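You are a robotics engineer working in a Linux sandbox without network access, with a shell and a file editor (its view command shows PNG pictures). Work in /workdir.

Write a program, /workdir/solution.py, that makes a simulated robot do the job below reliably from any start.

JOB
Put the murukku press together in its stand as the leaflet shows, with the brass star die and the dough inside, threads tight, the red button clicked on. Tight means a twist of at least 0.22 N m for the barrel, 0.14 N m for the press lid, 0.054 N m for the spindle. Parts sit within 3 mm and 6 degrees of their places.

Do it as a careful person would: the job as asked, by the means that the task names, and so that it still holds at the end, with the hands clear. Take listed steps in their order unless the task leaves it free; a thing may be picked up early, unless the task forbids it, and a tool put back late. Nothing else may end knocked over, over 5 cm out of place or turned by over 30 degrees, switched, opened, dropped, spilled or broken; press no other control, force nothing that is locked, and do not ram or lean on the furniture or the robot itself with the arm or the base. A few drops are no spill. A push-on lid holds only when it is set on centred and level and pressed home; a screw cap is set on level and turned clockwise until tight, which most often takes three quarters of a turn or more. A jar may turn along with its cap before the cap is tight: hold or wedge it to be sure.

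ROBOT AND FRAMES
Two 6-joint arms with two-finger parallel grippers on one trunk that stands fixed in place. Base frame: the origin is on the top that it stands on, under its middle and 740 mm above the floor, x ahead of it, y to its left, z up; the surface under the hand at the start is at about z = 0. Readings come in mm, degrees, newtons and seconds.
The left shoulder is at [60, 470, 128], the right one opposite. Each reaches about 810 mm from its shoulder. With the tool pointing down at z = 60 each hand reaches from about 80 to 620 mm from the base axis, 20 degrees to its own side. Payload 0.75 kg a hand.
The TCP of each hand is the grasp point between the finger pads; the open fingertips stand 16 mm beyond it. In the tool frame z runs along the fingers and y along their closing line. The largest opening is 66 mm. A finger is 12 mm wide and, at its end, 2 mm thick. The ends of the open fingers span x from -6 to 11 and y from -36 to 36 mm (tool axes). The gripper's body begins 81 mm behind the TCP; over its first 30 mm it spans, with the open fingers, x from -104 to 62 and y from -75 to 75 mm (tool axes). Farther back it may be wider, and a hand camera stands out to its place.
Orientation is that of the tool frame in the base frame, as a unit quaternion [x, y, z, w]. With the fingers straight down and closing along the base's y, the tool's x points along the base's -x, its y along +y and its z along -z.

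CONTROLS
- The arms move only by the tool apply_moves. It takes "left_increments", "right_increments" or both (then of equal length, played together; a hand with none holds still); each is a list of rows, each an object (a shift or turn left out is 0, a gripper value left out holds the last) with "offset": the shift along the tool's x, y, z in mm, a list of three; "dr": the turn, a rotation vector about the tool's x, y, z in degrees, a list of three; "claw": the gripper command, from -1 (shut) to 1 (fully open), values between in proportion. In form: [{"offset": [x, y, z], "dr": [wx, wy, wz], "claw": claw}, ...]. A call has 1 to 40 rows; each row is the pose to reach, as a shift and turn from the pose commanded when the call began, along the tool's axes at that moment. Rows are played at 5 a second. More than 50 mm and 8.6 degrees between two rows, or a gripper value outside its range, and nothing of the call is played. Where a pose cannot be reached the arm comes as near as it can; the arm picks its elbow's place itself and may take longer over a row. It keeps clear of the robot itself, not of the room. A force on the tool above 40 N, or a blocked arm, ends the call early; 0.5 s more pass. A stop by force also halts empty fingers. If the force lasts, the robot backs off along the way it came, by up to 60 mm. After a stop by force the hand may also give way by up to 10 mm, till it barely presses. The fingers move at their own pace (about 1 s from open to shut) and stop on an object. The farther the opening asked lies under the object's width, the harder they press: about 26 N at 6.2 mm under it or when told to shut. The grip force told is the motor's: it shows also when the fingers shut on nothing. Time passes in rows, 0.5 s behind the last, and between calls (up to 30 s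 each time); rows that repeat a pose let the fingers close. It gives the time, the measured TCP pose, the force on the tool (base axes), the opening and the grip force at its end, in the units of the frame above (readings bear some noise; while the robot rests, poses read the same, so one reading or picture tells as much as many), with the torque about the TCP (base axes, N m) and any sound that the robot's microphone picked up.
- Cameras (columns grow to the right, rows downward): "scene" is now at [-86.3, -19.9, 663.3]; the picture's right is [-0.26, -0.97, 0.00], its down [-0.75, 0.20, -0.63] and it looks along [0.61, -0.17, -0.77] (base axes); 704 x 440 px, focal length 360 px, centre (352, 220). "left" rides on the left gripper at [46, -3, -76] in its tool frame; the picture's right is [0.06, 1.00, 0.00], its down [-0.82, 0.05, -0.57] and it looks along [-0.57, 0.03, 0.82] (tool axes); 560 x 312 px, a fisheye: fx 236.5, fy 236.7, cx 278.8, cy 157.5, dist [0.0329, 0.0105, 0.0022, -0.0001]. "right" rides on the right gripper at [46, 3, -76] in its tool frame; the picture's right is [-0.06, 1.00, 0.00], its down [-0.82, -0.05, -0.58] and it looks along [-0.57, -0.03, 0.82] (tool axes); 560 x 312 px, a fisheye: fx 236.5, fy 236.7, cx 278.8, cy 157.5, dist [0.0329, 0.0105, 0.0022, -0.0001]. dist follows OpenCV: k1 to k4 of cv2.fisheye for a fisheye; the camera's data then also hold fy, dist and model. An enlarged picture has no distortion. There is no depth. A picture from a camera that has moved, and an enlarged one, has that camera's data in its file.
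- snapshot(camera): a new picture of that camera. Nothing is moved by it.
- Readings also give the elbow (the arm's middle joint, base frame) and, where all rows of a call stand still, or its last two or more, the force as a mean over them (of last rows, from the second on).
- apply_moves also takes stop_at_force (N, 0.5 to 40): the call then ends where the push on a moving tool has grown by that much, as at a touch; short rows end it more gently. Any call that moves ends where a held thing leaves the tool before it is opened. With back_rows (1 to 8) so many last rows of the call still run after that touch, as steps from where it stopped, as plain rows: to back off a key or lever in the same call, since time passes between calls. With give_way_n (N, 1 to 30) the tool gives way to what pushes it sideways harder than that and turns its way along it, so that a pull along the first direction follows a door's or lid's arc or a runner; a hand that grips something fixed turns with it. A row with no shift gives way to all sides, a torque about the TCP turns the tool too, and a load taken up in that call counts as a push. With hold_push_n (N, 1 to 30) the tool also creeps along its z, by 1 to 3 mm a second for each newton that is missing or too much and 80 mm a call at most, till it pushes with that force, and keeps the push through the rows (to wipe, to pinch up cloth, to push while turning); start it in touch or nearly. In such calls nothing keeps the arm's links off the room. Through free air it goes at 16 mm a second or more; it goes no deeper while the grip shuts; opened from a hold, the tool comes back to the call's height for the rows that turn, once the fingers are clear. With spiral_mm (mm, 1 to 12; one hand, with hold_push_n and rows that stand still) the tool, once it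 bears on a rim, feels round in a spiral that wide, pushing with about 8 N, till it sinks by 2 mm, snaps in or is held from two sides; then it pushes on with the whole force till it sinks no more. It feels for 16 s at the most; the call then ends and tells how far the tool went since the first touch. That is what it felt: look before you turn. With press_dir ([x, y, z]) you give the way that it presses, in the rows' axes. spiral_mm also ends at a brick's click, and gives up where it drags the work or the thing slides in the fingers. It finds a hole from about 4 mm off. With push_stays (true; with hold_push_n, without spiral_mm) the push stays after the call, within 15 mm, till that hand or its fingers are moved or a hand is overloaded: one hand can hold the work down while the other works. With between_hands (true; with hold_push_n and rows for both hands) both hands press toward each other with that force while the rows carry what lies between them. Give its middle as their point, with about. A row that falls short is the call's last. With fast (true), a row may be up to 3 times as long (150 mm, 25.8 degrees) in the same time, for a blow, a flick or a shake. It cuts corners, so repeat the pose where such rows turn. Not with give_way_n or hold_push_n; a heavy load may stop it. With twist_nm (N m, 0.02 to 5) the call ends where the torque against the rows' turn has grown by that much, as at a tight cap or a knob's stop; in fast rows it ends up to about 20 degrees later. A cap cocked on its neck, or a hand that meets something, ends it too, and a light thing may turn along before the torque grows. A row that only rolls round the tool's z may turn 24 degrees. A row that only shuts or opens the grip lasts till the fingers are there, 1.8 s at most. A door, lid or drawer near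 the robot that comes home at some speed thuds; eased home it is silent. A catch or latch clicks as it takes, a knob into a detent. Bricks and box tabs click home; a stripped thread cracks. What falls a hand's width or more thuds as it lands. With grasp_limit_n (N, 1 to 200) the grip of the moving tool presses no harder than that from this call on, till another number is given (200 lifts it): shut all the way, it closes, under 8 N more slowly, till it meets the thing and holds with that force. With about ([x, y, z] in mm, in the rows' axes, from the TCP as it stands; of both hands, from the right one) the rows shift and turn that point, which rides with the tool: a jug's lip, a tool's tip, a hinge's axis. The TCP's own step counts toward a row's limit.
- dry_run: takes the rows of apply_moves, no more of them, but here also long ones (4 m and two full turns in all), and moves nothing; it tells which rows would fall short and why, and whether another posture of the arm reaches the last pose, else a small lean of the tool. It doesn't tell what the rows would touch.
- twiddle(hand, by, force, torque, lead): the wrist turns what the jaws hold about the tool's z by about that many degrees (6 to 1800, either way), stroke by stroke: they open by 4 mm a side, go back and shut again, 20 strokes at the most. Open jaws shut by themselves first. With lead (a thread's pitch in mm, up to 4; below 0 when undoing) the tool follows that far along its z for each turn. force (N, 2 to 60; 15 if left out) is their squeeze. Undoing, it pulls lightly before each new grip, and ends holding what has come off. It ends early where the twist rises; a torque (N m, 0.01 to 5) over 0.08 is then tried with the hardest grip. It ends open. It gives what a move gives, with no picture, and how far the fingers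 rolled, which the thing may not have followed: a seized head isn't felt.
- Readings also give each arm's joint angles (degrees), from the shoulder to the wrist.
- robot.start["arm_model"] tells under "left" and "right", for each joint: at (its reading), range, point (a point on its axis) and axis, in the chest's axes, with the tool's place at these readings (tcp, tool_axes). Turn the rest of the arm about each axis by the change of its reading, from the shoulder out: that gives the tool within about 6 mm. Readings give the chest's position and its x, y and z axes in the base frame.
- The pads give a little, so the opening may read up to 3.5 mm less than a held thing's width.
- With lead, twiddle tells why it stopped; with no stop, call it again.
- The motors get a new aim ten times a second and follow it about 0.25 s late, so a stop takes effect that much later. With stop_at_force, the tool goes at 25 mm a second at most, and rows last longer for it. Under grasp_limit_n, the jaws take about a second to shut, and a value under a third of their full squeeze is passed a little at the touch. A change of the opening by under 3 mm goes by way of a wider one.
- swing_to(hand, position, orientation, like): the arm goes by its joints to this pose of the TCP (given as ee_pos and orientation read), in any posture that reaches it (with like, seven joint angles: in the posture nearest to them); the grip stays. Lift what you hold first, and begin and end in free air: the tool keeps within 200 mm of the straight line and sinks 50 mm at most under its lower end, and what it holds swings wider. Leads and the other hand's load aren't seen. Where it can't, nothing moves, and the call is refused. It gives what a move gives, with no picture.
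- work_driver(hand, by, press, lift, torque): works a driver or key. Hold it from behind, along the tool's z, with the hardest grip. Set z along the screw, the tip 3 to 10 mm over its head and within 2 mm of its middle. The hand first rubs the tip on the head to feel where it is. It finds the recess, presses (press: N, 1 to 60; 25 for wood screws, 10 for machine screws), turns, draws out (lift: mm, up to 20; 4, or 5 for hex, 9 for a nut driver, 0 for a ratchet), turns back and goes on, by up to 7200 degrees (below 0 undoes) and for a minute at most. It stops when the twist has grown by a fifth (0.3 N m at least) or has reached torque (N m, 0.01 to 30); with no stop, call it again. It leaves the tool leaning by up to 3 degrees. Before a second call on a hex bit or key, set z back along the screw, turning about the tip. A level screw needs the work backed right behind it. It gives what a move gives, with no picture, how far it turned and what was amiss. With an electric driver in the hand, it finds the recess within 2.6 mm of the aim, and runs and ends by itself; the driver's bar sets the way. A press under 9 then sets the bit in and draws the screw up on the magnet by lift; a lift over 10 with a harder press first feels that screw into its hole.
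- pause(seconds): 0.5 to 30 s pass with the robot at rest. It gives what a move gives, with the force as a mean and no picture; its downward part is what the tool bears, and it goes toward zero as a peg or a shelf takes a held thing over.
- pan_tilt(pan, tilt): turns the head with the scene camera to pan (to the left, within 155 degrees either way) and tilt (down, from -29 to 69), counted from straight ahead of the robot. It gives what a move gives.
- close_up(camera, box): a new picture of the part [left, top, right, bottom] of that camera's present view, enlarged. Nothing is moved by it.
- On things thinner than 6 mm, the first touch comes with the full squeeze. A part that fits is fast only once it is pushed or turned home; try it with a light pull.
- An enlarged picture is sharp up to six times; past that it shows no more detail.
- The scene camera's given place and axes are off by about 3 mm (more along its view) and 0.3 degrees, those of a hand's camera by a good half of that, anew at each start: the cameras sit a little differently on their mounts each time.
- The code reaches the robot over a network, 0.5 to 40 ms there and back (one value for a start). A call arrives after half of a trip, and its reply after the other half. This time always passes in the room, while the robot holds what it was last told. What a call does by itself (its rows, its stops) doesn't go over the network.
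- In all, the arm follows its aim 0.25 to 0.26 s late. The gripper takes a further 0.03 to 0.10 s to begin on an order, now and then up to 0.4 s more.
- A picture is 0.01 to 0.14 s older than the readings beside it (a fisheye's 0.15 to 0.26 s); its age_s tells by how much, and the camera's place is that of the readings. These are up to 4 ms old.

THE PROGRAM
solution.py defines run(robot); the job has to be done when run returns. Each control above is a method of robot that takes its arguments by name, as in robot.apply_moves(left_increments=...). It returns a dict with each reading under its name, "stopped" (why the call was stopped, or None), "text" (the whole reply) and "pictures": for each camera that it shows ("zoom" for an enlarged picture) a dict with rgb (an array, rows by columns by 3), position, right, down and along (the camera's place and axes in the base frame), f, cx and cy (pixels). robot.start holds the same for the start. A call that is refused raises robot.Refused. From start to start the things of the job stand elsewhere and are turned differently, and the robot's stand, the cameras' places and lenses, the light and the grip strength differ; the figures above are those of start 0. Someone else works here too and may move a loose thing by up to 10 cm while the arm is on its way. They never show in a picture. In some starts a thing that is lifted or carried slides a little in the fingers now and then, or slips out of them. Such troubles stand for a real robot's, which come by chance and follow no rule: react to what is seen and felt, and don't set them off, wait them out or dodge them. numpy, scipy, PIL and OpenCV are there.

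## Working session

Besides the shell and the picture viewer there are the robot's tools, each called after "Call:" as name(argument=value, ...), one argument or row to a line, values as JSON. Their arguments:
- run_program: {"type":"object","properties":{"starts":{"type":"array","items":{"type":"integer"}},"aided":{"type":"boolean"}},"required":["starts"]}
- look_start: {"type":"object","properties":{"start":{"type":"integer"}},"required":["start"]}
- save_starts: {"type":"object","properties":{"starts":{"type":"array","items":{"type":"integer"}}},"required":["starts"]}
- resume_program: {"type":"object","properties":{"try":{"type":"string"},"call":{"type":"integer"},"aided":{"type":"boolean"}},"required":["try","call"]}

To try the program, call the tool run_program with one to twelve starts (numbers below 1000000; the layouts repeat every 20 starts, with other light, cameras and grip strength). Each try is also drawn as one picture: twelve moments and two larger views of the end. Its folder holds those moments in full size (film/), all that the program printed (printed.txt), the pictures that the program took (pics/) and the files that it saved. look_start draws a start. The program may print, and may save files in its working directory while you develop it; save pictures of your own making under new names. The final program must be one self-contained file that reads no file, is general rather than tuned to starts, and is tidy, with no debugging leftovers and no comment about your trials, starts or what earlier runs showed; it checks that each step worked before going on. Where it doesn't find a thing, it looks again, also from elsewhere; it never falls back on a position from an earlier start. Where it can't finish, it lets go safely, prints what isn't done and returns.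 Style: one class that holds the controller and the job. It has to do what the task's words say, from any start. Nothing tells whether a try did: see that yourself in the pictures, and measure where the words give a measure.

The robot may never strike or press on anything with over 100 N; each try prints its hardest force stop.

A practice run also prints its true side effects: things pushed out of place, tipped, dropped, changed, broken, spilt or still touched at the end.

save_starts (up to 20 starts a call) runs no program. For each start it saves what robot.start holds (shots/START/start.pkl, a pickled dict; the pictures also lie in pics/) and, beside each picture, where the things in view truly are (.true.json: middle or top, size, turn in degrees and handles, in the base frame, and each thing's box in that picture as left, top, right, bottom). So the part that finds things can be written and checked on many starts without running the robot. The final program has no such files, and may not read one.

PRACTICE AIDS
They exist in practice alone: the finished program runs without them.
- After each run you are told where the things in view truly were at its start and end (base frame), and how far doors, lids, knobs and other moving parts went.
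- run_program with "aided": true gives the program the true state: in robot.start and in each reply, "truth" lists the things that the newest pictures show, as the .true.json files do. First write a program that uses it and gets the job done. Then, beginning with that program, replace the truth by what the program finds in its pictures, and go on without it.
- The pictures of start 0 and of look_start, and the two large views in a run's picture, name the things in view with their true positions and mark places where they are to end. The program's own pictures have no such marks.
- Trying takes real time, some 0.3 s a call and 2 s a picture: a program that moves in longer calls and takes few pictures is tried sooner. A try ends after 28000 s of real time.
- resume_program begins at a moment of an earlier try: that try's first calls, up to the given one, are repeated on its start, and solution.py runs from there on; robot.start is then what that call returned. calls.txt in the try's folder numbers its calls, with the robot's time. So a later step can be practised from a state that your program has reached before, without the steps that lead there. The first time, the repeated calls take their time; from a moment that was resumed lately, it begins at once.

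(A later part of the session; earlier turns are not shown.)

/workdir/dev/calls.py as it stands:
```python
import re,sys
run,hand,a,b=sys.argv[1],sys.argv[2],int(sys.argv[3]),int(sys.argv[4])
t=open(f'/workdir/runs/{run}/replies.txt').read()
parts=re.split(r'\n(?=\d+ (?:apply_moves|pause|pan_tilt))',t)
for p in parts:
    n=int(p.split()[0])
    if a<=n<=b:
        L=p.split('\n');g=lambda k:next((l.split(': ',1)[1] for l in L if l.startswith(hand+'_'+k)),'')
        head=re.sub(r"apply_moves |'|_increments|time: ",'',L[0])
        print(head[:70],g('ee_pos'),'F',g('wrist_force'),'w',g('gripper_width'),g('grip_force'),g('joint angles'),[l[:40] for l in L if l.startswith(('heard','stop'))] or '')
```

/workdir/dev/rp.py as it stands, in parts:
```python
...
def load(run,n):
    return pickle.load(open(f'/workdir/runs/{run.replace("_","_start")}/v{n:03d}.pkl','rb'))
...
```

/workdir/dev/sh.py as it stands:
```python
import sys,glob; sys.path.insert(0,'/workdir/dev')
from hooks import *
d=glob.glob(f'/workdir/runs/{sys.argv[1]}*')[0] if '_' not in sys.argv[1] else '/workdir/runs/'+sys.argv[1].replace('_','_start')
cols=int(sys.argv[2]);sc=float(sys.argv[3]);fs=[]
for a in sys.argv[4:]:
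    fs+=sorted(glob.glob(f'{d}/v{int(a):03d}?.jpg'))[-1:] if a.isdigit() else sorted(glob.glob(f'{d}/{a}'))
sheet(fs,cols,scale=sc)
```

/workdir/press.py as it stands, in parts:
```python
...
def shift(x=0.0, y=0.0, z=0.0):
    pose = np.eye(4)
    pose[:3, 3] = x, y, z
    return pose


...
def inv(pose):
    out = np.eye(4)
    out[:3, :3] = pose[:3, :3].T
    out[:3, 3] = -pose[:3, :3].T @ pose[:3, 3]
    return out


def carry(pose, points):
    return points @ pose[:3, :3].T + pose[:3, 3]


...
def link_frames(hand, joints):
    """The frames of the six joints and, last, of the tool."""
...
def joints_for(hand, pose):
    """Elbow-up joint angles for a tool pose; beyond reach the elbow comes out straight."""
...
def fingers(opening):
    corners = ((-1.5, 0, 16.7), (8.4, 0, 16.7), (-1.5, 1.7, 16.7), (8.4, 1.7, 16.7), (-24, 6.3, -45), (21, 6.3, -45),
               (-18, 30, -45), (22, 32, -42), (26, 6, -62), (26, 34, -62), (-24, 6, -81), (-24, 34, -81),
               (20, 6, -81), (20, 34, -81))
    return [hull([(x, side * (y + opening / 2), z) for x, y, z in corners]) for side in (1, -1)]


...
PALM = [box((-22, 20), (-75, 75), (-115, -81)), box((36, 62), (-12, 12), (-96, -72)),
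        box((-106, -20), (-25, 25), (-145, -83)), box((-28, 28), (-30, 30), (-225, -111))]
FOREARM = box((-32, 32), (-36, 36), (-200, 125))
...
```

```bash
cd /workdir; ls runs/025_start60 | head -20; grep -n "v10[5-9]\|v11[0-2]" runs/025_start60/log.txt | head -30; python3 dev/calls.py 025_start60 right 570 592; python3 dev/calls.py 025_start60 left 570 592
```

```text
calls.txt
film
film.png
log.txt
looks.txt
motion.pkl
pics
printed.txt
replies.txt
solution.py
v001s.jpg
v001s.pkl
v002.pkl
v002a.jpg
v003.pkl
v003a.jpg
v004.pkl
v004a.jpg
v004b.jpg
v005.pkl
50:c568 t986 v105 CHECK spindle (array([-0.2,  0.4,  0.7]), np.float64(0.1)) T[395.0, 29.0] z[143.0, 237.0] y-42 t0
51:c573 t991 v107 FLATS 0.93 18.6 T[395.0, 29.0] z[143.0, 237.0] y-42 t0
52:c573 t991 v107 PLAN crank RELAY 6.56 right [ 88.  47.  64. -43.  96. 124.] pitch 50
53:c584 t1029 v109 TROUBLE RuntimeError('the right arm was stopped in row 4 (right hand): the force on the tool passed its limit at 46 N (the readings are from after the stop); the commanded pose is now the measured one') ['fit:1640', 'put_in:1454', 'take:1353', 'move:730', 'play:758']
55:c584 t1029 v109 recover [(None, 65.8), (None, 45.2)]
56:c586 t1032 v109 PLAN crank RELAY 6.61 right [ 86.  51.  57. -40. 103. 127.] pitch 50
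57:c598 t1054 v112 took F[-0.6, -1.0, -5.3] Mz0.01 w20.0 [215.3 -280.9 57.6] tilt -50.4,-27.0 yaw 131 stops so far: 1, the hardest at 46 N crank:T[173.0, -264.0] z[30.0, 73.0] y119 t87
570 pause {seconds: 0.5} 989.7 [291.6, -483.9, 237.6] F [0.8, -0.4, 0.6] w 65.9 0.0 [-4.5, -32.0, 0.0, 118.4, 1.3, 81.7, -2.8] 
571 pause {seconds: 0.5} 990.7 [291.6, -483.9, 237.6] F [0.0, -0.6, 0.1] w 65.9 0.0 [-4.5, -32.0, 0.0, 118.4, 1.3, 81.7, -2.8] 
574 {left: 20} 1006.4 [291.6, -483.9, 237.6] F [0.1, 0.6, 0.4] w 65.9 0.1 [-4.5, -32.0, 0.0, 118.4, 1.3, 81.7, -2.8] 
575 {left: 21} 1011.1 [291.6, -483.9, 237.6] F [-0.7, 0.1, 1.0] w 65.9 0.1 [-4.5, -32.0, 0.0, 118.4, 1.3, 81.7, -2.8] 
576 {right: 20} 1016.1 [245.8, -334.0, 133.1] F [0.9, -0.7, 2.1] w 44.9 0.1 [55.5, -19.6, 0.0, 131.8, -23.3, 74.1, -34.9] 
577 {right: 21} 1020.9 [99.0, -242.9, 68.7] F [0.5, 0.5, 2.9] w 44.9 0.0 [116.8, -6.7, 0.0, 145.1, -48.5, 66.6, -70.8] 
578 pause {seconds: 0.5} 1021.9 [99.0, -243.0, 68.6] F [0.7, 0.9, 1.3] w 44.9 0.1 [116.8, -6.7, 0.0, 145.1, -48.5, 66.6, -70.8] 
581 {right: 4} 1025.3 [116.8, -233.4, 33.9] F [1.5, -3.9, -0.1] w 44.9 0.0 [110.0, 6.9, 0.0, 139.3, -47.3, 66.5, -79.1] 
582 pause {seconds: 0.5} 1026.4 [116.7, -233.2, 33.6] F [0.2, -4.1, 1.9] w 44.9 0.0 [110.0, 7.0, 0.0, 139.2, -47.2, 66.5, -79.1] 
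584 {right: 4} 1029.2 [124.1, -233.7, 26.1] F [-0.3, -2.9, 4.4] w 45.2 0.3 [108.8, 8.1, 0.0, 140.3, -49.3, 64.5, -78.1] ['stops so far: 1, the hardest at 46 N', 'stopped in row 4 (right hand): the force']
585 {right: 1} 1030.1 [125.8, -238.4, 29.5] F [-3.6, -9.1, 17.8] w 57.5 0.1 [108.7, 7.7, 0.0, 140.4, -48.6, 65.9, -78.3] ['stops so far: 1, the hardest at 46 N']
586 {right: 4} 1031.5 [91.0, -231.4, 55.9] F [0.4, 0.3, -4.6] w 60.3 0.1 [115.1, 4.1, 0.0, 136.4, -42.8, 72.3, -81.5] ['stops so far: 1, the hardest at 46 N']
587 {right: 13} 1040.9 [105.1, -252.1, 70.9] F [-2.5, 4.6, -1.0] w 45.3 0.0 [110.2, -21.2, 0.0, 152.5, -47.0, 53.6, -68.6] ['stops so far: 1, the hardest at 46 N']
588 pause {seconds: 0.5} 1042.0 [105.2, -252.2, 70.8] F [-1.9, 4.4, -1.0] w 45.3 0.0 [110.2, -21.3, 0.0, 152.6, -47.0, 53.5, -68.6] ['stops so far: 1, the hardest at 46 N']
591 {right: 3} 1045.4 [122.4, -244.0, 42.6] F [-2.0, 0.8, 1.9] w 45.3 0.0 [103.6, -14.3, 0.0, 154.0, -53.6, 45.0, -64.9] ['stops so far: 1, the hardest at 46 N']
592 pause {seconds: 0.5} 1046.4 [122.5, -244.0, 42.3] F [-1.9, 0.5, 4.1] w 45.3 0.1 [103.6, -14.2, 0.0, 154.0, -53.7, 44.9, -64.9] ['stops so far: 1, the hardest at 46 N']
570 pause {seconds: 0.5} 989.7 [398.3, 34.7, 269.9] F [8.7, -11.1, 5.2] w 35.7 0.1 [51.7, 39.2, 0.0, 22.9, 1.2, 103.3, -24.9] 
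571 pause {seconds: 0.5} 990.7 [398.3, 34.8, 270.0] F [7.2, -10.4, 4.2] w 35.7 0.0 [51.7, 39.2, 0.0, 22.9, 1.2, 103.3, -24.9] 
574 {left: 20} 1006.4 [432.2, 291.6, 301.6] F [7.1, -3.1, 5.6] w 65.8 0.1 [24.7, 4.0, 0.0, 71.7, 1.9, 92.3, -14.8] 
575 {left: 21} 1011.1 [296.7, 476.1, 234.8] F [4.3, -0.5, 4.0] w 65.8 0.0 [-3.8, -28.9, 0.0, 116.5, 2.8, 83.9, -3.8] 
576 {right: 20} 1016.1 [296.3, 476.3, 234.3] F [3.0, -0.5, 2.0] w 65.8 0.0 [-3.9, -28.9, 0.0, 116.6, 2.8, 83.9, -3.8] 
577 {right: 21} 1020.9 [296.0, 476.5, 233.8] F [3.0, -0.2, 1.4] w 65.8 0.2 [-3.9, -29.0, 0.0, 116.7, 2.8, 83.9, -3.8] 
578 pause {seconds: 0.5} 1021.9 [296.0, 476.6, 233.8] F [2.2, -1.0, 1.8] w 65.8 0.0 [-3.9, -29.0, 0.0, 116.7, 2.8, 83.9, -3.8] 
581 {right: 4} 1025.3 [295.8, 476.7, 233.6] F [3.9, -1.1, 1.2] w 65.8 0.0 [-4.0, -29.0, 0.0, 116.8, 2.8, 83.8, -3.8] 
582 pause {seconds: 0.5} 1026.4 [295.8, 476.7, 233.6] F [1.7, 0.9, 0.6] w 65.8 0.0 [-4.0, -29.0, 0.0, 116.8, 2.8, 83.8, -3.8] 
584 {right: 4} 1029.2 [295.8, 476.8, 233.5] F [0.8, -1.0, 1.0] w 65.8 0.1 [-4.0, -29.0, 0.0, 116.8, 2.8, 83.8, -3.8] ['stops so far: 1, the hardest at 46 N', 'stopped in row 4 (right hand): the force']
585 {right: 1} 1030.1 [295.8, 476.8, 233.5] F [0.7, -0.7, 0.0] w 65.8 0.0 [-4.0, -29.0, 0.0, 116.8, 2.8, 83.8, -3.8] ['stops so far: 1, the hardest at 46 N']
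586 {right: 4} 1031.5 [295.8, 476.8, 233.5] F [0.1, 0.0, 0.9] w 65.8 0.0 [-4.0, -29.0, 0.0, 116.8, 2.8, 83.8, -3.8] ['stops so far: 1, the hardest at 46 N']
587 {right: 13} 1040.9 [295.8, 476.8, 233.3] F [-0.8, 0.1, 0.4] w 65.8 0.1 [-4.0, -29.0, 0.0, 116.9, 2.8, 83.8, -3.8] ['stops so far: 1, the hardest at 46 N']
588 pause {seconds: 0.5} 1042.0 [295.8, 476.8, 233.3] F [0.6, -1.3, 0.8] w 65.8 0.2 [-4.0, -29.0, 0.0, 116.9, 2.8, 83.7, -3.8] ['stops so far: 1, the hardest at 46 N']
591 {right: 3} 1045.4 [295.8, 476.8, 233.3] F [0.5, 0.0, 1.2] w 65.8 0.1 [-4.0, -29.0, 0.0, 116.9, 2.8, 83.7, -3.8] ['stops so far: 1, the hardest at 46 N']
592 pause {seconds: 0.5} 1046.4 [295.9, 476.7, 233.3] F [0.5, 0.1, 0.7] w 65.8 0.1 [-4.0, -29.0, 0.0, 116.9, 2.8, 83.7, -3.8] ['stops so far: 1, the hardest at 46 N']
```

```bash
cd /workdir; grep -n "^v10[89]\|^v11[0-4]" runs/025_start60/looks.txt; python3 dev/sh.py 025_60 3 1 v108a.jpg 108 109 110 111 112; sed -n 50,70p runs/025_start60/log.txt | cut -c1-250
```

```text
134:v108 c580 r crank dH [ 3.3 -2.3 -3.8] 0.6d crank:0.81/909 rest 0.92 [215.7 -281.4 21.2] tilt -50.4,-27.0 yaw 132 T[173.0, -263.0] z[-5.0, 39.0] y119 t87 calm1:0.1
135:v109 c583 r crank dH [-0.6 -1.2  1.2] 0.8d crank:0.82/731 rest 0.72 [214.4 -280.0 23.9] tilt -50.0,-27.7 yaw 132 T[173.0, -263.0] z[-5.0, 39.0] y119 t87 calm1:0.4
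136:v110 c590 r crank dH [ 0.6 -0.7 -0.7] 0.3d crank:0.82/860 rest 0.84 [214.9 -279.9 23.7] tilt -50.3,-27.2 yaw 132 T[173.0, -263.0] z[-5.0, 39.0] y119 t87 calm1:0.2
137:v111 c593 r crank dH [ 0.5 -0.5 -0.4] 0.2d crank:0.84/655 rest 0.95 [214.9 -279.9 23.0] tilt -50.2,-27.2 yaw 132 T[173.0, -263.0] z[-5.0, 39.0] y119 t87 calm1:0.3
138:v112 c596 r crank dH [ 0.4 -0.7 -0.6] 0.2d crank:0.81/619 rest 0.97 [214.9 -279.9 23.0] tilt -50.2,-27.2 yaw 132 T[173.0, -263.0] z[-5.0, 39.0] y119 t87 calm1:0.4
139:v113 c601 r None dH [-0.8  0.4 -0.1] 0.4d crank:0.87/261 rest 0.85 held [254.8 37.4 27.5] tilt 1.0,0.6 yaw -120 T[235.0, 9.0] z[26.0, 75.0] y-120 t1 calm1:0.2
140:v114 c604 r None dH [-1.1 -0.3  0.3] 0.3d crank:0.82/261 rest 0.89 held [255.3 36.7 13.3] tilt -0.3,0.1 yaw -120 T[236.0, 8.0] z[12.0, 59.0] y-120 t0 calm1:0.1
c568 t986 v105 CHECK spindle (array([-0.2,  0.4,  0.7]), np.float64(0.1)) T[395.0, 29.0] z[143.0, 237.0] y-42 t0
c573 t991 v107 FLATS 0.93 18.6 T[395.0, 29.0] z[143.0, 237.0] y-42 t0
c573 t991 v107 PLAN crank RELAY 6.56 right [ 88.  47.  64. -43.  96. 124.] pitch 50
c584 t1029 v109 TROUBLE RuntimeError('the right arm was stopped in row 4 (right hand): the force on the tool passed its limit at 46 N (the readings are from after the stop); the commanded pose is now the measured one') ['fit:1640', 'put_in:1454', 'ta
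the right arm was stopped in row 4 (right hand): the force on the tool passed its limit at 46 N (the readings are from after the stop); the commanded pose is now the measured one
c584 t1029 v109 recover [(None, 65.8), (None, 45.2)]
c586 t1032 v109 PLAN crank RELAY 6.61 right [ 86.  51.  57. -40. 103. 127.] pitch 50
c598 t1054 v112 took F[-0.6, -1.0, -5.3] Mz0.01 w20.0 [215.3 -280.9 57.6] tilt -50.4,-27.0 yaw 131 stops so far: 1, the hardest at 46 N crank:T[173.0, -264.0] z[30.0, 73.0] y119 t87
c606 t1076 v114   bear 2 F[-2.6, -3.8, 10.5] Mz0.08 w20.0 [256.3 37.4 13.0] tilt -0.8,0.5 yaw -120 stops so far: 1, the hardest at 46 N
c607 t1077 v114   bear 0 F[-2.2, -3.7, 10.8] Mz0.01 w20.0 [256.5 37.4 13.0] tilt -0.9,0.5 yaw -120 stops so far: 1, the hardest at 46 N
c612 t1080 v115 PLAN crank direct 2.92 left [54. 30. 42. -4. 88. 12.] pitch 20
c639 t1134 v122 took F[-0.2, -0.1, -5.1] Mz-0.03 w21.7 [254.2 42.2 39.7] tilt 0.6,-0.3 yaw -120 stops so far: 1, the hardest at 46 N crank:T[234.0, 12.0] z[38.0, 86.0] y-119 t1
c652 t1151 v125 fed F[8.5, -10.3, 3.7] Mz-0.1 w21.7 [401.3 30.8 230.7] tilt 0.2,-0.1 yaw -41 stops so far: 1, the hardest at 46 N crank:T[420.0, 8.0] z[230.0, 279.0] y-42 t1
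c657 t1168 v126   bear 2 F[3.7, -5.0, 10.2] Mz-0.01 w21.7 [401.2 30.7 215.2] tilt 0.1,-0.7 yaw -40 stops so far: 1, the hardest at 46 N
c661 t1172 v127   bear 3 F[-3.6, 4.5, 5.3] Mz-0.08 w21.5 [401.3 30.3 215.4] tilt -0.3,0.1 yaw -41 stops so far: 1, the hardest at 46 N
c664 t1176 v128   bear 0 F[2.9, -4.3, 10.2] Mz-0.04 w21.5 [401.0 30.6 215.2] tilt 0.7,-0.7 yaw -41 stops so far: 1, the hardest at 46 N
c669 t1179 v129 CHECK crank (array([ 0.8, -0.1,  1.8]), np.float64(6.6)) T[421.0, 7.0] z[207.0, 264.0] y-42 t7
c669 t1179 v129 PLAN button direct 2.23 left [53. 20. 62. -2. 69.  3.] pitch 30
c683 t1201 v132 took F[0.8, 0.0, -4.8] Mz-0.03 w17.0 [301.8 -67.4 45.7] tilt -0.0,-0.2 yaw 1 stops so far: 1, the hardest at 46 N button:T[296.0, -68.0] z[45.0, 61.0] y26 t0
c696 t1219 v134   bear 2 F[-0.6, -0.1, 3.5] Mz0.01 w17.0 [400.0 31.2 227.7] tilt 0.1,-0.5 yaw 20 stops so far: 1, the hardest at 46 N
c698 t1220 v135 fed F[-1.4, 1.0, 3.9] Mz-0.01 w17.0 [400.2 31.0 227.0] tilt 0.4,-0.7 yaw 20 stops so far: 1, the hardest at 46 N button:T[395.0, 30.0] z[228.0, 244.0] y49 t0
```

View /workdir/tmp/a.png

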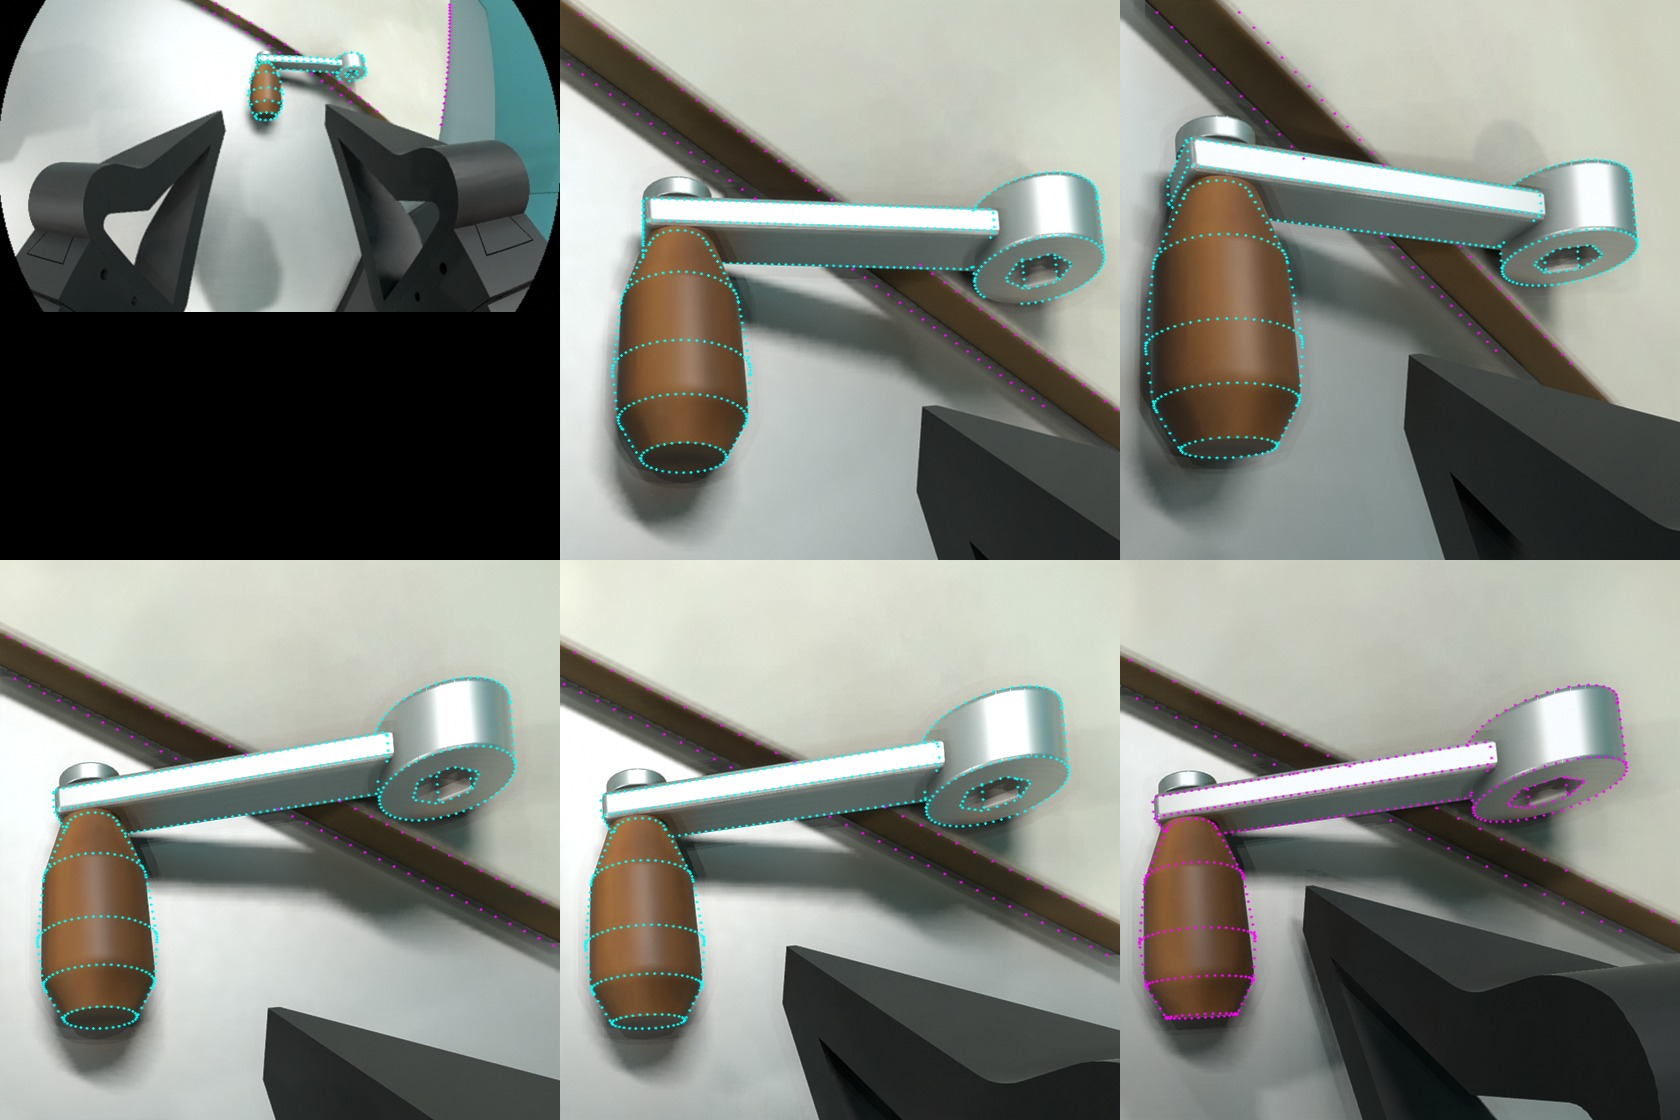

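```bash
cd /workdir; cat > tmp/low.py <<'E'
import sys,pickle; sys.path.insert(0,'/workdir/dev')
from hooks import *
def show(run,v,hand,calls):
    pics,cam,poses,screens=pickle.load(open(f'runs/{run}/v{v:03d}.pkl','rb'))
    tool=[s for s in screens if len(s[0])==2][0][1]
    M=pickle.load(open(f'runs/{run}/motion.pkl','rb'))
    def read(r):
        P=shift(*r[hand+'_ee_pos']);P[:3,:3]=Rotation.from_quat(r[hand+'_orientation']).as_matrix();return P
    R={n:read(r) for n,k,kw,r,*_ in M}
    base=R[calls[0]]
    for c in calls:
        T=tool@inv(base)@R[c]
        fore=link_frames(hand,joints_for(hand,T))[3]
        print(c,'tool',T[:3,3],'x',T[:3,0].round(2).tolist(),'y',T[:3,1].round(2).tolist(),'z',T[:3,2].round(2).tolist())
        for n,(s,F) in dict(f1=(fingers(45)[0],T),f2=(fingers(45)[1],T),rail=(PALM[0],T),cam=(PALM[1],T),motor=(PALM[2],T),neck=(PALM[3],T),fore=(FOREARM,fore)).items():
            C=carry(F,s.corners);k=C[:,2].argmin();print('    ',n,C[k],s.corners[k])
        m=[x for x in M if x[0]==c][0];print('   ',m[3][hand+'_wrist_force'],m[3][hand+'_torque'], m[2] if c==calls[1] else '')
if __name__=='__main__':
    show('025_start60',109,'right',[582,584,585])
    show('025_start60',111,'right',[592,594])
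E
python3 tmp/low.py
```

```text
582 tool [ 127.4 -241.3   35.2] x [0.52, 0.71, 0.48] y [0.44, -0.7, 0.57] z [0.73, -0.09, -0.67]
     f1 [ 148.7 -259.6   36. ] [-1.5 22.5 16.7]
     f2 [ 128.3 -226.9    9.6] [ -1.5 -24.2  16.7]
     rail [  23.8 -197.5   37. ] [-22. -75. -81.]
     cam [  88.1 -201.2   94.1] [ 36. -12. -72.]
     motor [   0.5 -291.9   26.6] [-106.  -25.  -83.]
     neck [  18.3 -230.7   79.7] [ -28.  -30. -111.]
     fore [ -12.3 -249.6  122.4] [ 32.  36. 125.]
    [0.2, -4.1, 1.9] [0.1, 0.11, 0.07] 
584 tool [ 134.8 -242.3   27.8] x [0.51, 0.71, 0.48] y [0.44, -0.7, 0.57] z [0.74, -0.08, -0.67]
     f1 [ 156.3 -260.3   28.6] [-1.5 22.5 16.7]
     f2 [ 135.7 -227.8    2.1] [ -1.5 -24.2  16.7]
     rail [  30.8 -199.4   29.2] [-22. -75. -81.]
     cam [  95.  -202.5   86.5] [ 36. -12. -72.]
     motor [   8.4 -294.    18.8] [-106.  -25.  -83.]
     neck [  25.5 -232.6   72. ] [ -28.  -30. -111.]
     fore [  -3.7 -253.2  115.6] [ 32.  36. 125.]
    [-0.3, -2.9, 4.4] [0.1, 0.12, -0.01] {'right_increments': [{'offset': [-3.6838343772761704, 1.9540830523308728, 10.975945780019131], 'dr': [-0.5352571229170104, -0.22117560077259224, -0.412140217270818]}, {'offset': [-3.324480180937897, 1.916811380645214, 17.552685291306105], 'dr': [-0.3146986287489629, -0.4012560794729234, -0.26338471022236176]}, {'offset': [-2.9716597683951136, 1.8765989459710397, 24.12757945676111], 'dr': [-0.09361663253195221, -0.5827125563279645, -0.1138852068326771]}, {'offset': [-2.6252382650364723, 1.8333856114750802, 30.700567327793394], 'dr': [0.12797402777944378, -0.7655171198468081, 0.03642416753307779]}]}
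585 tool [ 136.5 -246.8   31.4] x [0.52, 0.71, 0.48] y [0.42, -0.7, 0.58] z [0.74, -0.1, -0.66]
     f1 [ 157.7 -265.1   32.7] [-1.5 22.5 16.7]
     f2 [ 137.9 -232.6    5.7] [ -1.5 -24.2  16.7]
     rail [  33.2 -202.1   31.2] [-22. -75. -81.]
     cam [  96.6 -205.8   89.3] [ 36. -12. -72.]
     motor [   9.3 -296.4   21.3] [-106.  -25.  -83.]
     neck [  26.8 -234.9   74.2] [ -28.  -30. -111.]
     fore [  -4.  -253.9  117. ] [ 32.  36. 125.]
    [-3.6, -9.1, 17.8] [0.15, 0.2, 0.12] 
592 tool [ 135.  -250.7   41.8] x [0.7, 0.43, 0.58] y [0.48, -0.87, 0.06] z [0.53, 0.23, -0.81]
     f1 [ 153.7 -267.2   28.8] [-1.5 22.5 16.7]
     f2 [ 131.2 -226.3   25.8] [ -1.5 -24.2  16.7]
     rail [  40.5 -213.4   90.2] [-22. -75. -81.]
     cam [ 116.  -241.7  120.5] [ 36. -12. -72.]
     motor [   5.  -293.3   46.5] [-106.  -25.  -83.]
     neck [  42.  -262.3  114.1] [ -28.  -30. -111.]
     fore [  36.3 -316.7  154.3] [ 32.  36. 125.]
    [-1.9, 0.5, 4.1] [-0.09, -0.04, -0.02] 
594 tool [ 149.8 -244.3   17.1] x [0.7, 0.42, 0.58] y [0.48, -0.88, 0.07] z [0.53, 0.23, -0.82]
     f1 [ 168.3 -260.9    4.1] [-1.5 22.5 16.7]
     f2 [ 146.1 -219.9    0.9] [ -1.5 -24.2  16.7]
     rail [  55.5 -206.2   65.4] [-22. -75. -81.]
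     cam [ 130.9 -234.8   95.7] [ 36. -12. -72.]
     motor [  19.5 -286.1   22.1] [-106.  -25.  -83.]
     neck [  56.8 -255.    89.4] [ -28.  -30. -111.]
     fore [  57.3 -314.3  133.8] [ 32.  36. 125.]
    [-1.8, 0.6, 3.8] [-0.08, -0.05, 0.01] {'right_increments': [{'offset': [-0.4460857055743288, 1.044285447760899, 8.755616527158306], 'dr': [-0.2505165217536642, -0.23944184914147848, 0.20388819296630498]}, {'offset': [-0.7194196807443127, 1.1814229024178644, 15.887310390674887], 'dr': [-0.2156299890338113, -0.2786277814040106, 0.2524112642885823]}, {'offset': [-1.0084453652199636, 1.323589498177114, 23.017322204154162], 'dr': [-0.18302637122217105, -0.321785643131937, 0.30342638993371773]}, {'offset': [-1.311436554758317, 1.4724895866969518, 30.145897360782747], 'dr': [-0.15324381652362382, -0.36844289346333225, 0.3569966413467536]}]}
```

```bash
cd /workdir; python3 dev/calls.py 025_start80 right 660 672; grep -n "^v11[89]\|^v12[0-2]" runs/025_start80/looks.txt;  python3 dev/calls.py 025_start38 left 720 738; grep -n "^v14[0-5]" runs/025_start38/looks.txt; grep -B4 -A5 "TROUBLE.*stopped" runs/025_start38/log.txt | cut -c1-260
```

```text
662 {right: 5} 1160.8 [125.9, -234.3, 38.5] F [0.9, -3.9, 0.6] w 44.8 0.0 [100.8, -1.0, 0.0, 140.0, -39.5, 59.0, -88.2] 
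663 pause {seconds: 0.5} 1161.9 [125.8, -234.5, 38.6] F [0.6, -4.5, -0.1] w 44.8 0.1 [100.7, -0.8, 0.0, 139.7, -39.2, 59.4, -88.3] 
665 {right: 3} 1165.2 [133.9, -231.5, 24.3] F [-14.2, -10.8, 33.8] w 41.3 0.1 [98.1, 1.3, 0.0, 140.5, -40.9, 55.0, -88.6] 
666 pause {seconds: 0.5} 1166.2 [133.9, -231.4, 24.3] F [-13.4, -11.9, 35.6] w 41.2 0.1 [98.2, 1.3, 0.0, 140.5, -40.9, 55.0, -88.5] 
668 {right: 2} 1167.8 [134.6, -232.0, 24.9] F [-2.1, -2.0, 4.9] w 43.5 0.1 [98.2, 1.3, 0.0, 140.5, -41.0, 55.4, -88.5] ['stops so far: 1, the hardest at 40 N', 'stopped in row 1 (right hand): the force']
669 {right: 1} 1168.8 [137.0, -236.2, 27.5] F [-3.6, -7.1, 15.8] w 54.9 0.0 [98.1, 1.0, 0.0, 140.6, -40.9, 56.6, -88.6] ['stops so far: 1, the hardest at 40 N']
670 {right: 4} 1170.2 [109.9, -228.1, 61.8] F [-0.1, 0.1, -4.4] w 58.5 0.0 [103.4, -3.9, 0.0, 136.5, -35.6, 64.4, -91.5] ['stops so far: 1, the hardest at 40 N']
671 {right: 11} 1182.4 [105.8, -252.2, 72.0] F [-2.1, 4.7, -0.8] w 44.7 0.3 [109.3, -21.6, 0.0, 152.0, -45.6, 53.7, -70.4] ['stops so far: 1, the hardest at 40 N']
672 pause {seconds: 0.5} 1183.5 [105.8, -252.4, 71.9] F [-1.6, 4.5, -0.8] w 44.7 0.0 [109.3, -21.7, 0.0, 152.0, -45.6, 53.7, -70.4] ['stops so far: 1, the hardest at 40 N']
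146:v118 c664 r crank dH [-0.4 -2.   1.2] 0.6d crank:0.83/708 rest 0.75 [208.4 -278.6 22.0] tilt -50.0,-27.4 yaw 132 T[173.0, -263.0] z[-5.0, 39.0] y119 t87 calm1:0.3
147:v119 c667 r crank dH [-0.1 -0.3  0.5] 0.4d crank:0.84/651 rest 0.78 [208.4 -278.6 22.0] tilt -50.0,-27.4 yaw 132 T[173.0, -263.0] z[-5.0, 39.0] y119 t87 calm1:0.1
148:v120 c674 r crank dH [ 0.5 -1.2  0.5] 0.5d crank:0.81/849 rest 0.83 [209.5 -278.5 22.1] tilt -50.2,-27.3 yaw 132 T[173.0, -263.0] z[-5.0, 39.0] y119 t87 calm1:0.2
149:v121 c677 r crank dH [ 0.2 -0.4 -0.1] 0.1d crank:0.81/643 rest 0.95 [209.0 -278.2 22.0] tilt -50.2,-27.3 yaw 132 T[173.0, -263.0] z[-5.0, 39.0] y119 t87 calm1:0.3
150:v122 c681 r crank dH [ 0.4 -0.5 -0.4] 0.2d crank:0.83/599 rest 0.94 [209.0 -278.2 22.0] tilt -50.2,-27.3 yaw 132 T[173.0, -263.0] z[-5.0, 39.0] y119 t87 calm2:0.8
720 {left: 1} 1185.3 [396.6, 77.5, 227.7] F [0.2, -1.0, 2.4] w 36.7 0.1 [49.4, 17.0, 0.0, 69.9, 0.1, 71.7, -7.5] 
721 {left: 4} 1186.7 [388.9, 94.3, 272.7] F [-0.1, -0.6, -3.0] w 36.7 0.1 [48.6, 13.9, 0.0, 65.9, 0.4, 78.4, -8.2] 
722 pause {seconds: 0.5} 1187.7 [388.9, 94.6, 273.2] F [-0.7, -0.8, -4.0] w 36.7 0.1 [48.6, 13.9, 0.0, 65.8, 0.4, 78.5, -8.2] 
723 pause {seconds: 0.5} 1188.8 [389.0, 94.7, 273.7] F [-0.2, -0.2, -3.2] w 36.7 0.1 [48.6, 13.9, 0.0, 65.8, 0.4, 78.5, -8.2] 
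724 pause {seconds: 0.5} 1189.8 [388.9, 94.5, 274.1] F [0.2, 0.2, -3.4] w 36.7 0.0 [48.6, 13.8, 0.0, 65.7, 0.4, 78.5, -8.2] 
727 {left: 23} 1203.6 [424.2, -42.3, 160.2] F [-8.0, 14.3, 34.1] w 39.9 0.1 [58.3, 39.5, 0.0, 48.3, -13.0, 65.1, 19.5] 
728 pause {seconds: 0.5} 1204.6 [424.9, -42.9, 159.8] F [-7.6, 13.4, 33.5] w 39.9 0.1 [58.3, 39.6, 0.0, 48.2, -13.1, 65.0, 19.2] 
729 pause {seconds: 0.5} 1205.7 [425.0, -42.9, 159.7] F [-7.6, 13.7, 34.3] w 39.9 0.1 [58.3, 39.6, 0.0, 48.1, -13.1, 65.0, 19.2] 
732 {left: 9} 1207.5 [429.5, -43.6, 161.0] F [0.4, -0.9, 3.3] w 39.9 0.0 [58.0, 39.5, 0.0, 48.5, -13.4, 63.6, 18.9] ['stops so far: 1, the hardest at 52 N', 'stopped in row 2 (left hand): the force ']
733 {left: 1} 1208.5 [428.5, -43.7, 161.1] F [0.2, 1.0, 1.8] w 54.3 0.0 [58.1, 39.5, 0.0, 48.5, -13.4, 63.8, 18.8] ['stops so far: 1, the hardest at 52 N']
734 {left: 4} 1209.8 [409.7, -30.8, 196.0] F [7.4, -9.7, 1.3] w 54.6 0.2 [59.1, 34.4, 0.0, 50.6, -13.3, 67.5, 19.2] ['stops so far: 1, the hardest at 52 N']
735 {left: 21} 1216.1 [400.2, -39.2, 82.2] F [-6.5, 12.7, -0.8] w 39.8 0.0 [63.5, 48.6, 0.0, 45.4, -23.8, 73.7, 68.9] ['stops so far: 1, the hardest at 52 N']
736 pause {seconds: 0.5} 1217.2 [400.3, -39.5, 82.3] F [-5.2, 12.8, -0.8] w 39.8 0.1 [63.5, 48.6, 0.0, 45.3, -23.8, 73.7, 68.9] ['stops so far: 1, the hardest at 52 N']
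178:v140 c718 l spindle dH [-0.8  0.6 -0.4] 0.1d spindle:0.99/339 crank:1.00/247 rest 0.94 held [392.4 75.3 215.8] tilt 0.1,0.3 yaw -55 T[414.0, 53.0] z[215.0, 264.0] y-54 t2 calm1:0.0
180:v141 c726 l crank dH [0.5 1.1 1.1] 0.1d crank:0.83/1040 rest 0.92 [391.6 76.2 216.8] tilt 3.7,-5.2 yaw -54 T[415.0, 52.0] z[207.0, 264.0] y-54 t7 calm3:1.4
181:v142 c731 l button dH [-1.4 -0.3  1.4] 0.2d button:1.00/36 rest 0.94 [420.8 -45.8 13.6] tilt -4.0,3.8 yaw 1 T[424.0, -41.0] z[12.0, 28.0] y-86 t0 calm2:1.1
182:v143 c738 l button dH [ 0.1 -1.1  1.1] 0.6d button:0.98/248 rest 0.80 [422.3 -46.0 11.2] tilt 1.2,0.1 yaw 1 T[424.0, -41.0] z[12.0, 28.0] y-86 t0 calm1:0.3
183:v144 c741 l button dH [ 0.1 -1.2  0.6] 0.3d button:1.00/211 rest 0.00 [422.1 -45.4 11.1] tilt 1.0,0.8 yaw 1 T[424.0, -41.0] z[12.0, 28.0] y-86 t0 calm1:0.3
184:v145 c744 l button dH [-0.3 -0.6  0.4] 0.3d button:1.00/188 rest 0.00 [422.1 -45.4 11.1] tilt 1.0,0.8 yaw 1 T[424.0, -41.0] z[12.0, 28.0] y-86 t0 calm1:0.0
c716 t1181 v139   bear 3 F[-4.0, 2.6, 7.0] Mz0.06 w21.7 [393.1 74.7 216.3] tilt -0.1,0.5 yaw -55 
c719 t1184 v140   bear 0 F[1.0, -2.5, 8.3] Mz0.01 w21.7 [392.5 75.1 215.7] tilt 0.1,0.3 yaw -55 
c726 t1190 v141 CHECK crank (array([ 0.2, -0.9,  1.6]), np.float64(6.4)) T[415.0, 52.0] z[207.0, 264.0] y-54 t7
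c726 t1190 v141 PLAN button direct 2.58 left [50. 19. 60.  0. 81. -0.] pitch 20
c732 t1208 v142 TROUBLE RuntimeError('the left arm was stopped in row 2 (left hand): the force on the tool passed its limit at 52 N (the readings are from after the stop); the commanded pose is now the measured one') ['fit:1640', 'put_in:1454', 'take:1350', 'm
the left arm was stopped in row 2 (left hand): the force on the tool passed its limit at 52 N (the readings are from after the stop); the commanded pose is now the measured one
c732 t1208 v142 recover [(None, 39.9), (None, 65.8)]
c734 t1210 v142 PLAN button direct 2.47 left [50. 19. 60.  0. 81. -0.] pitch 20
c759 t1242 v149 took F[-0.1, -0.8, -4.2] Mz0.06 w17.1 [418.6 -35.3 31.4] tilt 1.8,-0.6 yaw 1 stops so far: 1, the hardest at 52 N button:T[421.0, -31.0] z[33.0, 49.0] y-84 t1
c773 t1267 v151   bear 2 F[3.0, -1.6, 4.5] Mz-0.04 w17.1 [391.6 75.8 228.9] tilt -0.1,-0.2 yaw -50 stops so far: 1, the hardest at 52 N
```

```bash
cd /workdir; cat dev/motion.py; echo ------; cat dev/motion2.py; echo -----; cat tmp/legs.py; cat tmp/ed.py
```

```text
"""exact command track against the readings"""
import sys,glob; sys.path.insert(0,'/workdir/dev')
from hooks import *
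def rd(r,h):
    P=shift(*r[h+'_ee_pos']);P[:3,:3]=Rotation.from_quat(r[h+'_orientation']).as_matrix();return P
def track(d,h):
    M=pickle.load(open(d+'/motion.pkl','rb'));out=[];C=None;seg=0
    for n,k,kw,r,short,play in M:
        R=rd(r,h);rows=kw.get(h+'_increments')
        if C is None:C=R;rows=None
        path=[]
        if rows:
            path=[C@from_vector(np.r_[w.get('offset',[0,0,0]),np.radians(w.get('dr',[0,0,0]))]) for w in rows];C0=C;C=path[-1]
            if r['stopped']:C=R;seg+=1
        if rows or k=='pause':
            out.append(SimpleNamespace(n=n,kind=k if rows or k=='pause' else 'other',C=C,path=[C0]+path if rows else [],R=R,q=joints_for(h,R),seg=seg,short=short,play=play if rows else None,stopped=r['stopped'],F=r[h+'_wrist_force'],t=r['time'],w=r[h+'_gripper_width']))
    return out
if __name__=='__main__':
    np.set_printoptions(precision=2,suppress=True,linewidth=200,formatter={'float':lambda v:f'{v:6.2f}'})
    h=sys.argv[2];T=track('/workdir/runs/'+sys.argv[1].replace('_','_start'),h);q=T[0].q
    for e in T:
        if int(sys.argv[3])<=e.n<=int(sys.argv[4]):
            s=f'{e.n} {e.kind[0]}{len(e.path)-1 if e.path else "":<3} seg{e.seg} lag {joints_for(h,e.C)-e.q} dq {(e.q-q)[[0,1,2,4]]}'
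            if e.play:s+=f' slack0 {e.play["slack"][[0,1,2,4]]} err {(e.q-e.play["steps"][-1])[[0,1,2,4]]}'+' T'*e.play['touch']
            print(s,'short'*e.short,(e.stopped or '')[:20])
        q=e.q
------
from motion import *
from scipy.optimize import least_squares
np.set_printoptions(precision=2,suppress=True,linewidth=200,formatter={'float':lambda v:f'{v:6.2f}'})
def moves(d,h):
    """moves with the settled reading after them"""
    T=track(d,h);out=[]
    for i,e in enumerate(T):
        if not e.play or i==0 or e.stopped:continue
        j=i
        while j+1<len(T) and T[j+1].kind=='pause':j+=1
        st=np.vstack([T[i-1].q,e.play['steps']]);dq=np.diff(st,axis=0);last=st[0];dr=np.zeros(6);run=np.zeros(6)
        for s in st[1:]:
            mv=np.abs(s-last)*LEVER>.2;sg=np.sign(s-last);run=np.where(mv,np.where(sg==dr,run,0)+np.abs(s-last),run);dr=np.where(mv,sg,dr);last=np.where(mv,s,last)
        out.append(SimpleNamespace(n=e.n,C=e.C,C0=e.path[0],q0=T[i-1].q,q=e.q,qs=T[j].q,paused=j>i,dir=dr,run=run,goal=st[-1],seg=e.seg,touch=e.play['touch'],held=e.play['held'],short=e.short,rows=len(st)-1,slack=e.play['slack'],last=dq[-1]))
    return out
def fitD(h,ms):
    good=[m for m in ms if not m.touch and not m.short and m.q[2]>24]
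    if len(good)<4:return None
    c=shift(350,0,150)
    def D(x):return c@from_vector(x[:6]*[1,1,1,.003,.003,.003])@inv(c)
    def res(x):return np.r_[np.concatenate([(joints_for(h,D(x)@m.C)-m.qs-STICTION*m.dir)*(m.run>1) for m in good]),x*.01]
    return D(least_squares(res,np.zeros(6),loss='soft_l1',f_scale=.3).x)
if __name__=='__main__':
    A=[]
    for d in sorted(glob.glob('/workdir/runs/025*')):
        for h in SIDE:
            ms=moves(d,h)
            for seg in {m.seg for m in ms}:
                mm=[m for m in ms if m.seg==seg];D=fitD(h,mm)
                if D is None:continue
                for m in mm:m.C,m.C0,m.hand,m.run_=D@m.C,D@m.C0,h,d[-7:];m.L=joints_for(h,m.C)-m.q;m.Ls=joints_for(h,m.C)-m.qs;A.append(m)
    pickle.dump(A,open('/workdir/tmp/moves.pkl','wb'))
    G=[m for m in A if not m.touch and not m.short and m.paused];print(len(A),len(G))
    for j in range(6):
        for lo,hi in((.02,.2),(.2,.5),(.5,1),(1,3),(3,10),(10,300)):
            s=f'j{j+1} run {lo}-{hi}'
            for sg in(1,-1):
                v=np.array([m.Ls[j] for m in G if m.dir[j]==sg and lo<m.run[j]<=hi]);s+=f'   {sg:+d}: n{len(v):4d} {v.mean():6.2f} sd {v.std():.2f}' if len(v) else ' '*30
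            print(s)
-----
import sys,glob,re; sys.path.insert(0,'/workdir/dev')
from hooks import *
import collections
D=collections.defaultdict(list)
for f in sorted(glob.glob('runs/025*/looks.txt')):
    d=f[:-9];prev=None;k=0
    for l in open(f):
        m=re.match(r'v(\d+) c\d+ (.) (\w+(?: die)?) dH',l)
        if not m or 'held' in l or m[3] not in STEPS:prev=None;continue
        n=m[3];k=k+1 if prev==n else 0;prev=n
        if k>2:continue
        pics,eye,bodies,screens=pickle.load(open(f'{d}v{int(m[1]):03d}.pkl','rb'))
        if n=='crank' or n not in bodies or len(screens)<2:continue
        P=bodies[n];T=screens[1][1]
        if np.linalg.norm((P-bodies['stand'])[:2,3])<20 or tilt_of(P)>3:continue
        site=carry(inv(T),(P@STEPS[n].grasp.site)[:3,3])-PINCH
        b=carry(inv(T)@P,SKINS[n]);b=b-site;depth=PINCH[2]-b[np.abs(b[:,0]-PINCH[0])<25,2].min()
        e=site-[0,0,(depth+45,depth+14,0)[k]]
        D[k].append((np.linalg.norm(e),e,n,d[9:-1]+'v'+m[1]))
for k,v in D.items():
    v.sort(key=lambda a:-a[0]);print(k,len(v),np.percentile([a[0] for a in v],[50,75,90]))
    for a in v[:9]:print('   ',*a[1:])
import re
class Ed:
    def __init__(s,f='/workdir/press.py'):s.f=f;s.t=open(f).read()
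    def rep(s,a,b):
        assert s.t.count(a)==1,(s.t.count(a),a);s.t=s.t.replace(a,b)
    def block(s,name,new):
        """replace a method"""
        m=re.search(r'^    (@staticmethod\n    )?def '+name+r'\(.*?(?=^    def |^    @staticmethod|^    # ----|^\S)',s.t,re.S|re.M);assert m,name
        tail='\n\n' if s.t[m.end()]!=' ' else '\n'
        s.t=s.t[:m.start()]+(new.strip('\n')+'\n'+tail if new else '')+s.t[m.end():]
    def save(s):compile(s.t,s.f,'exec');open(s.f,'w').write(s.t)
```

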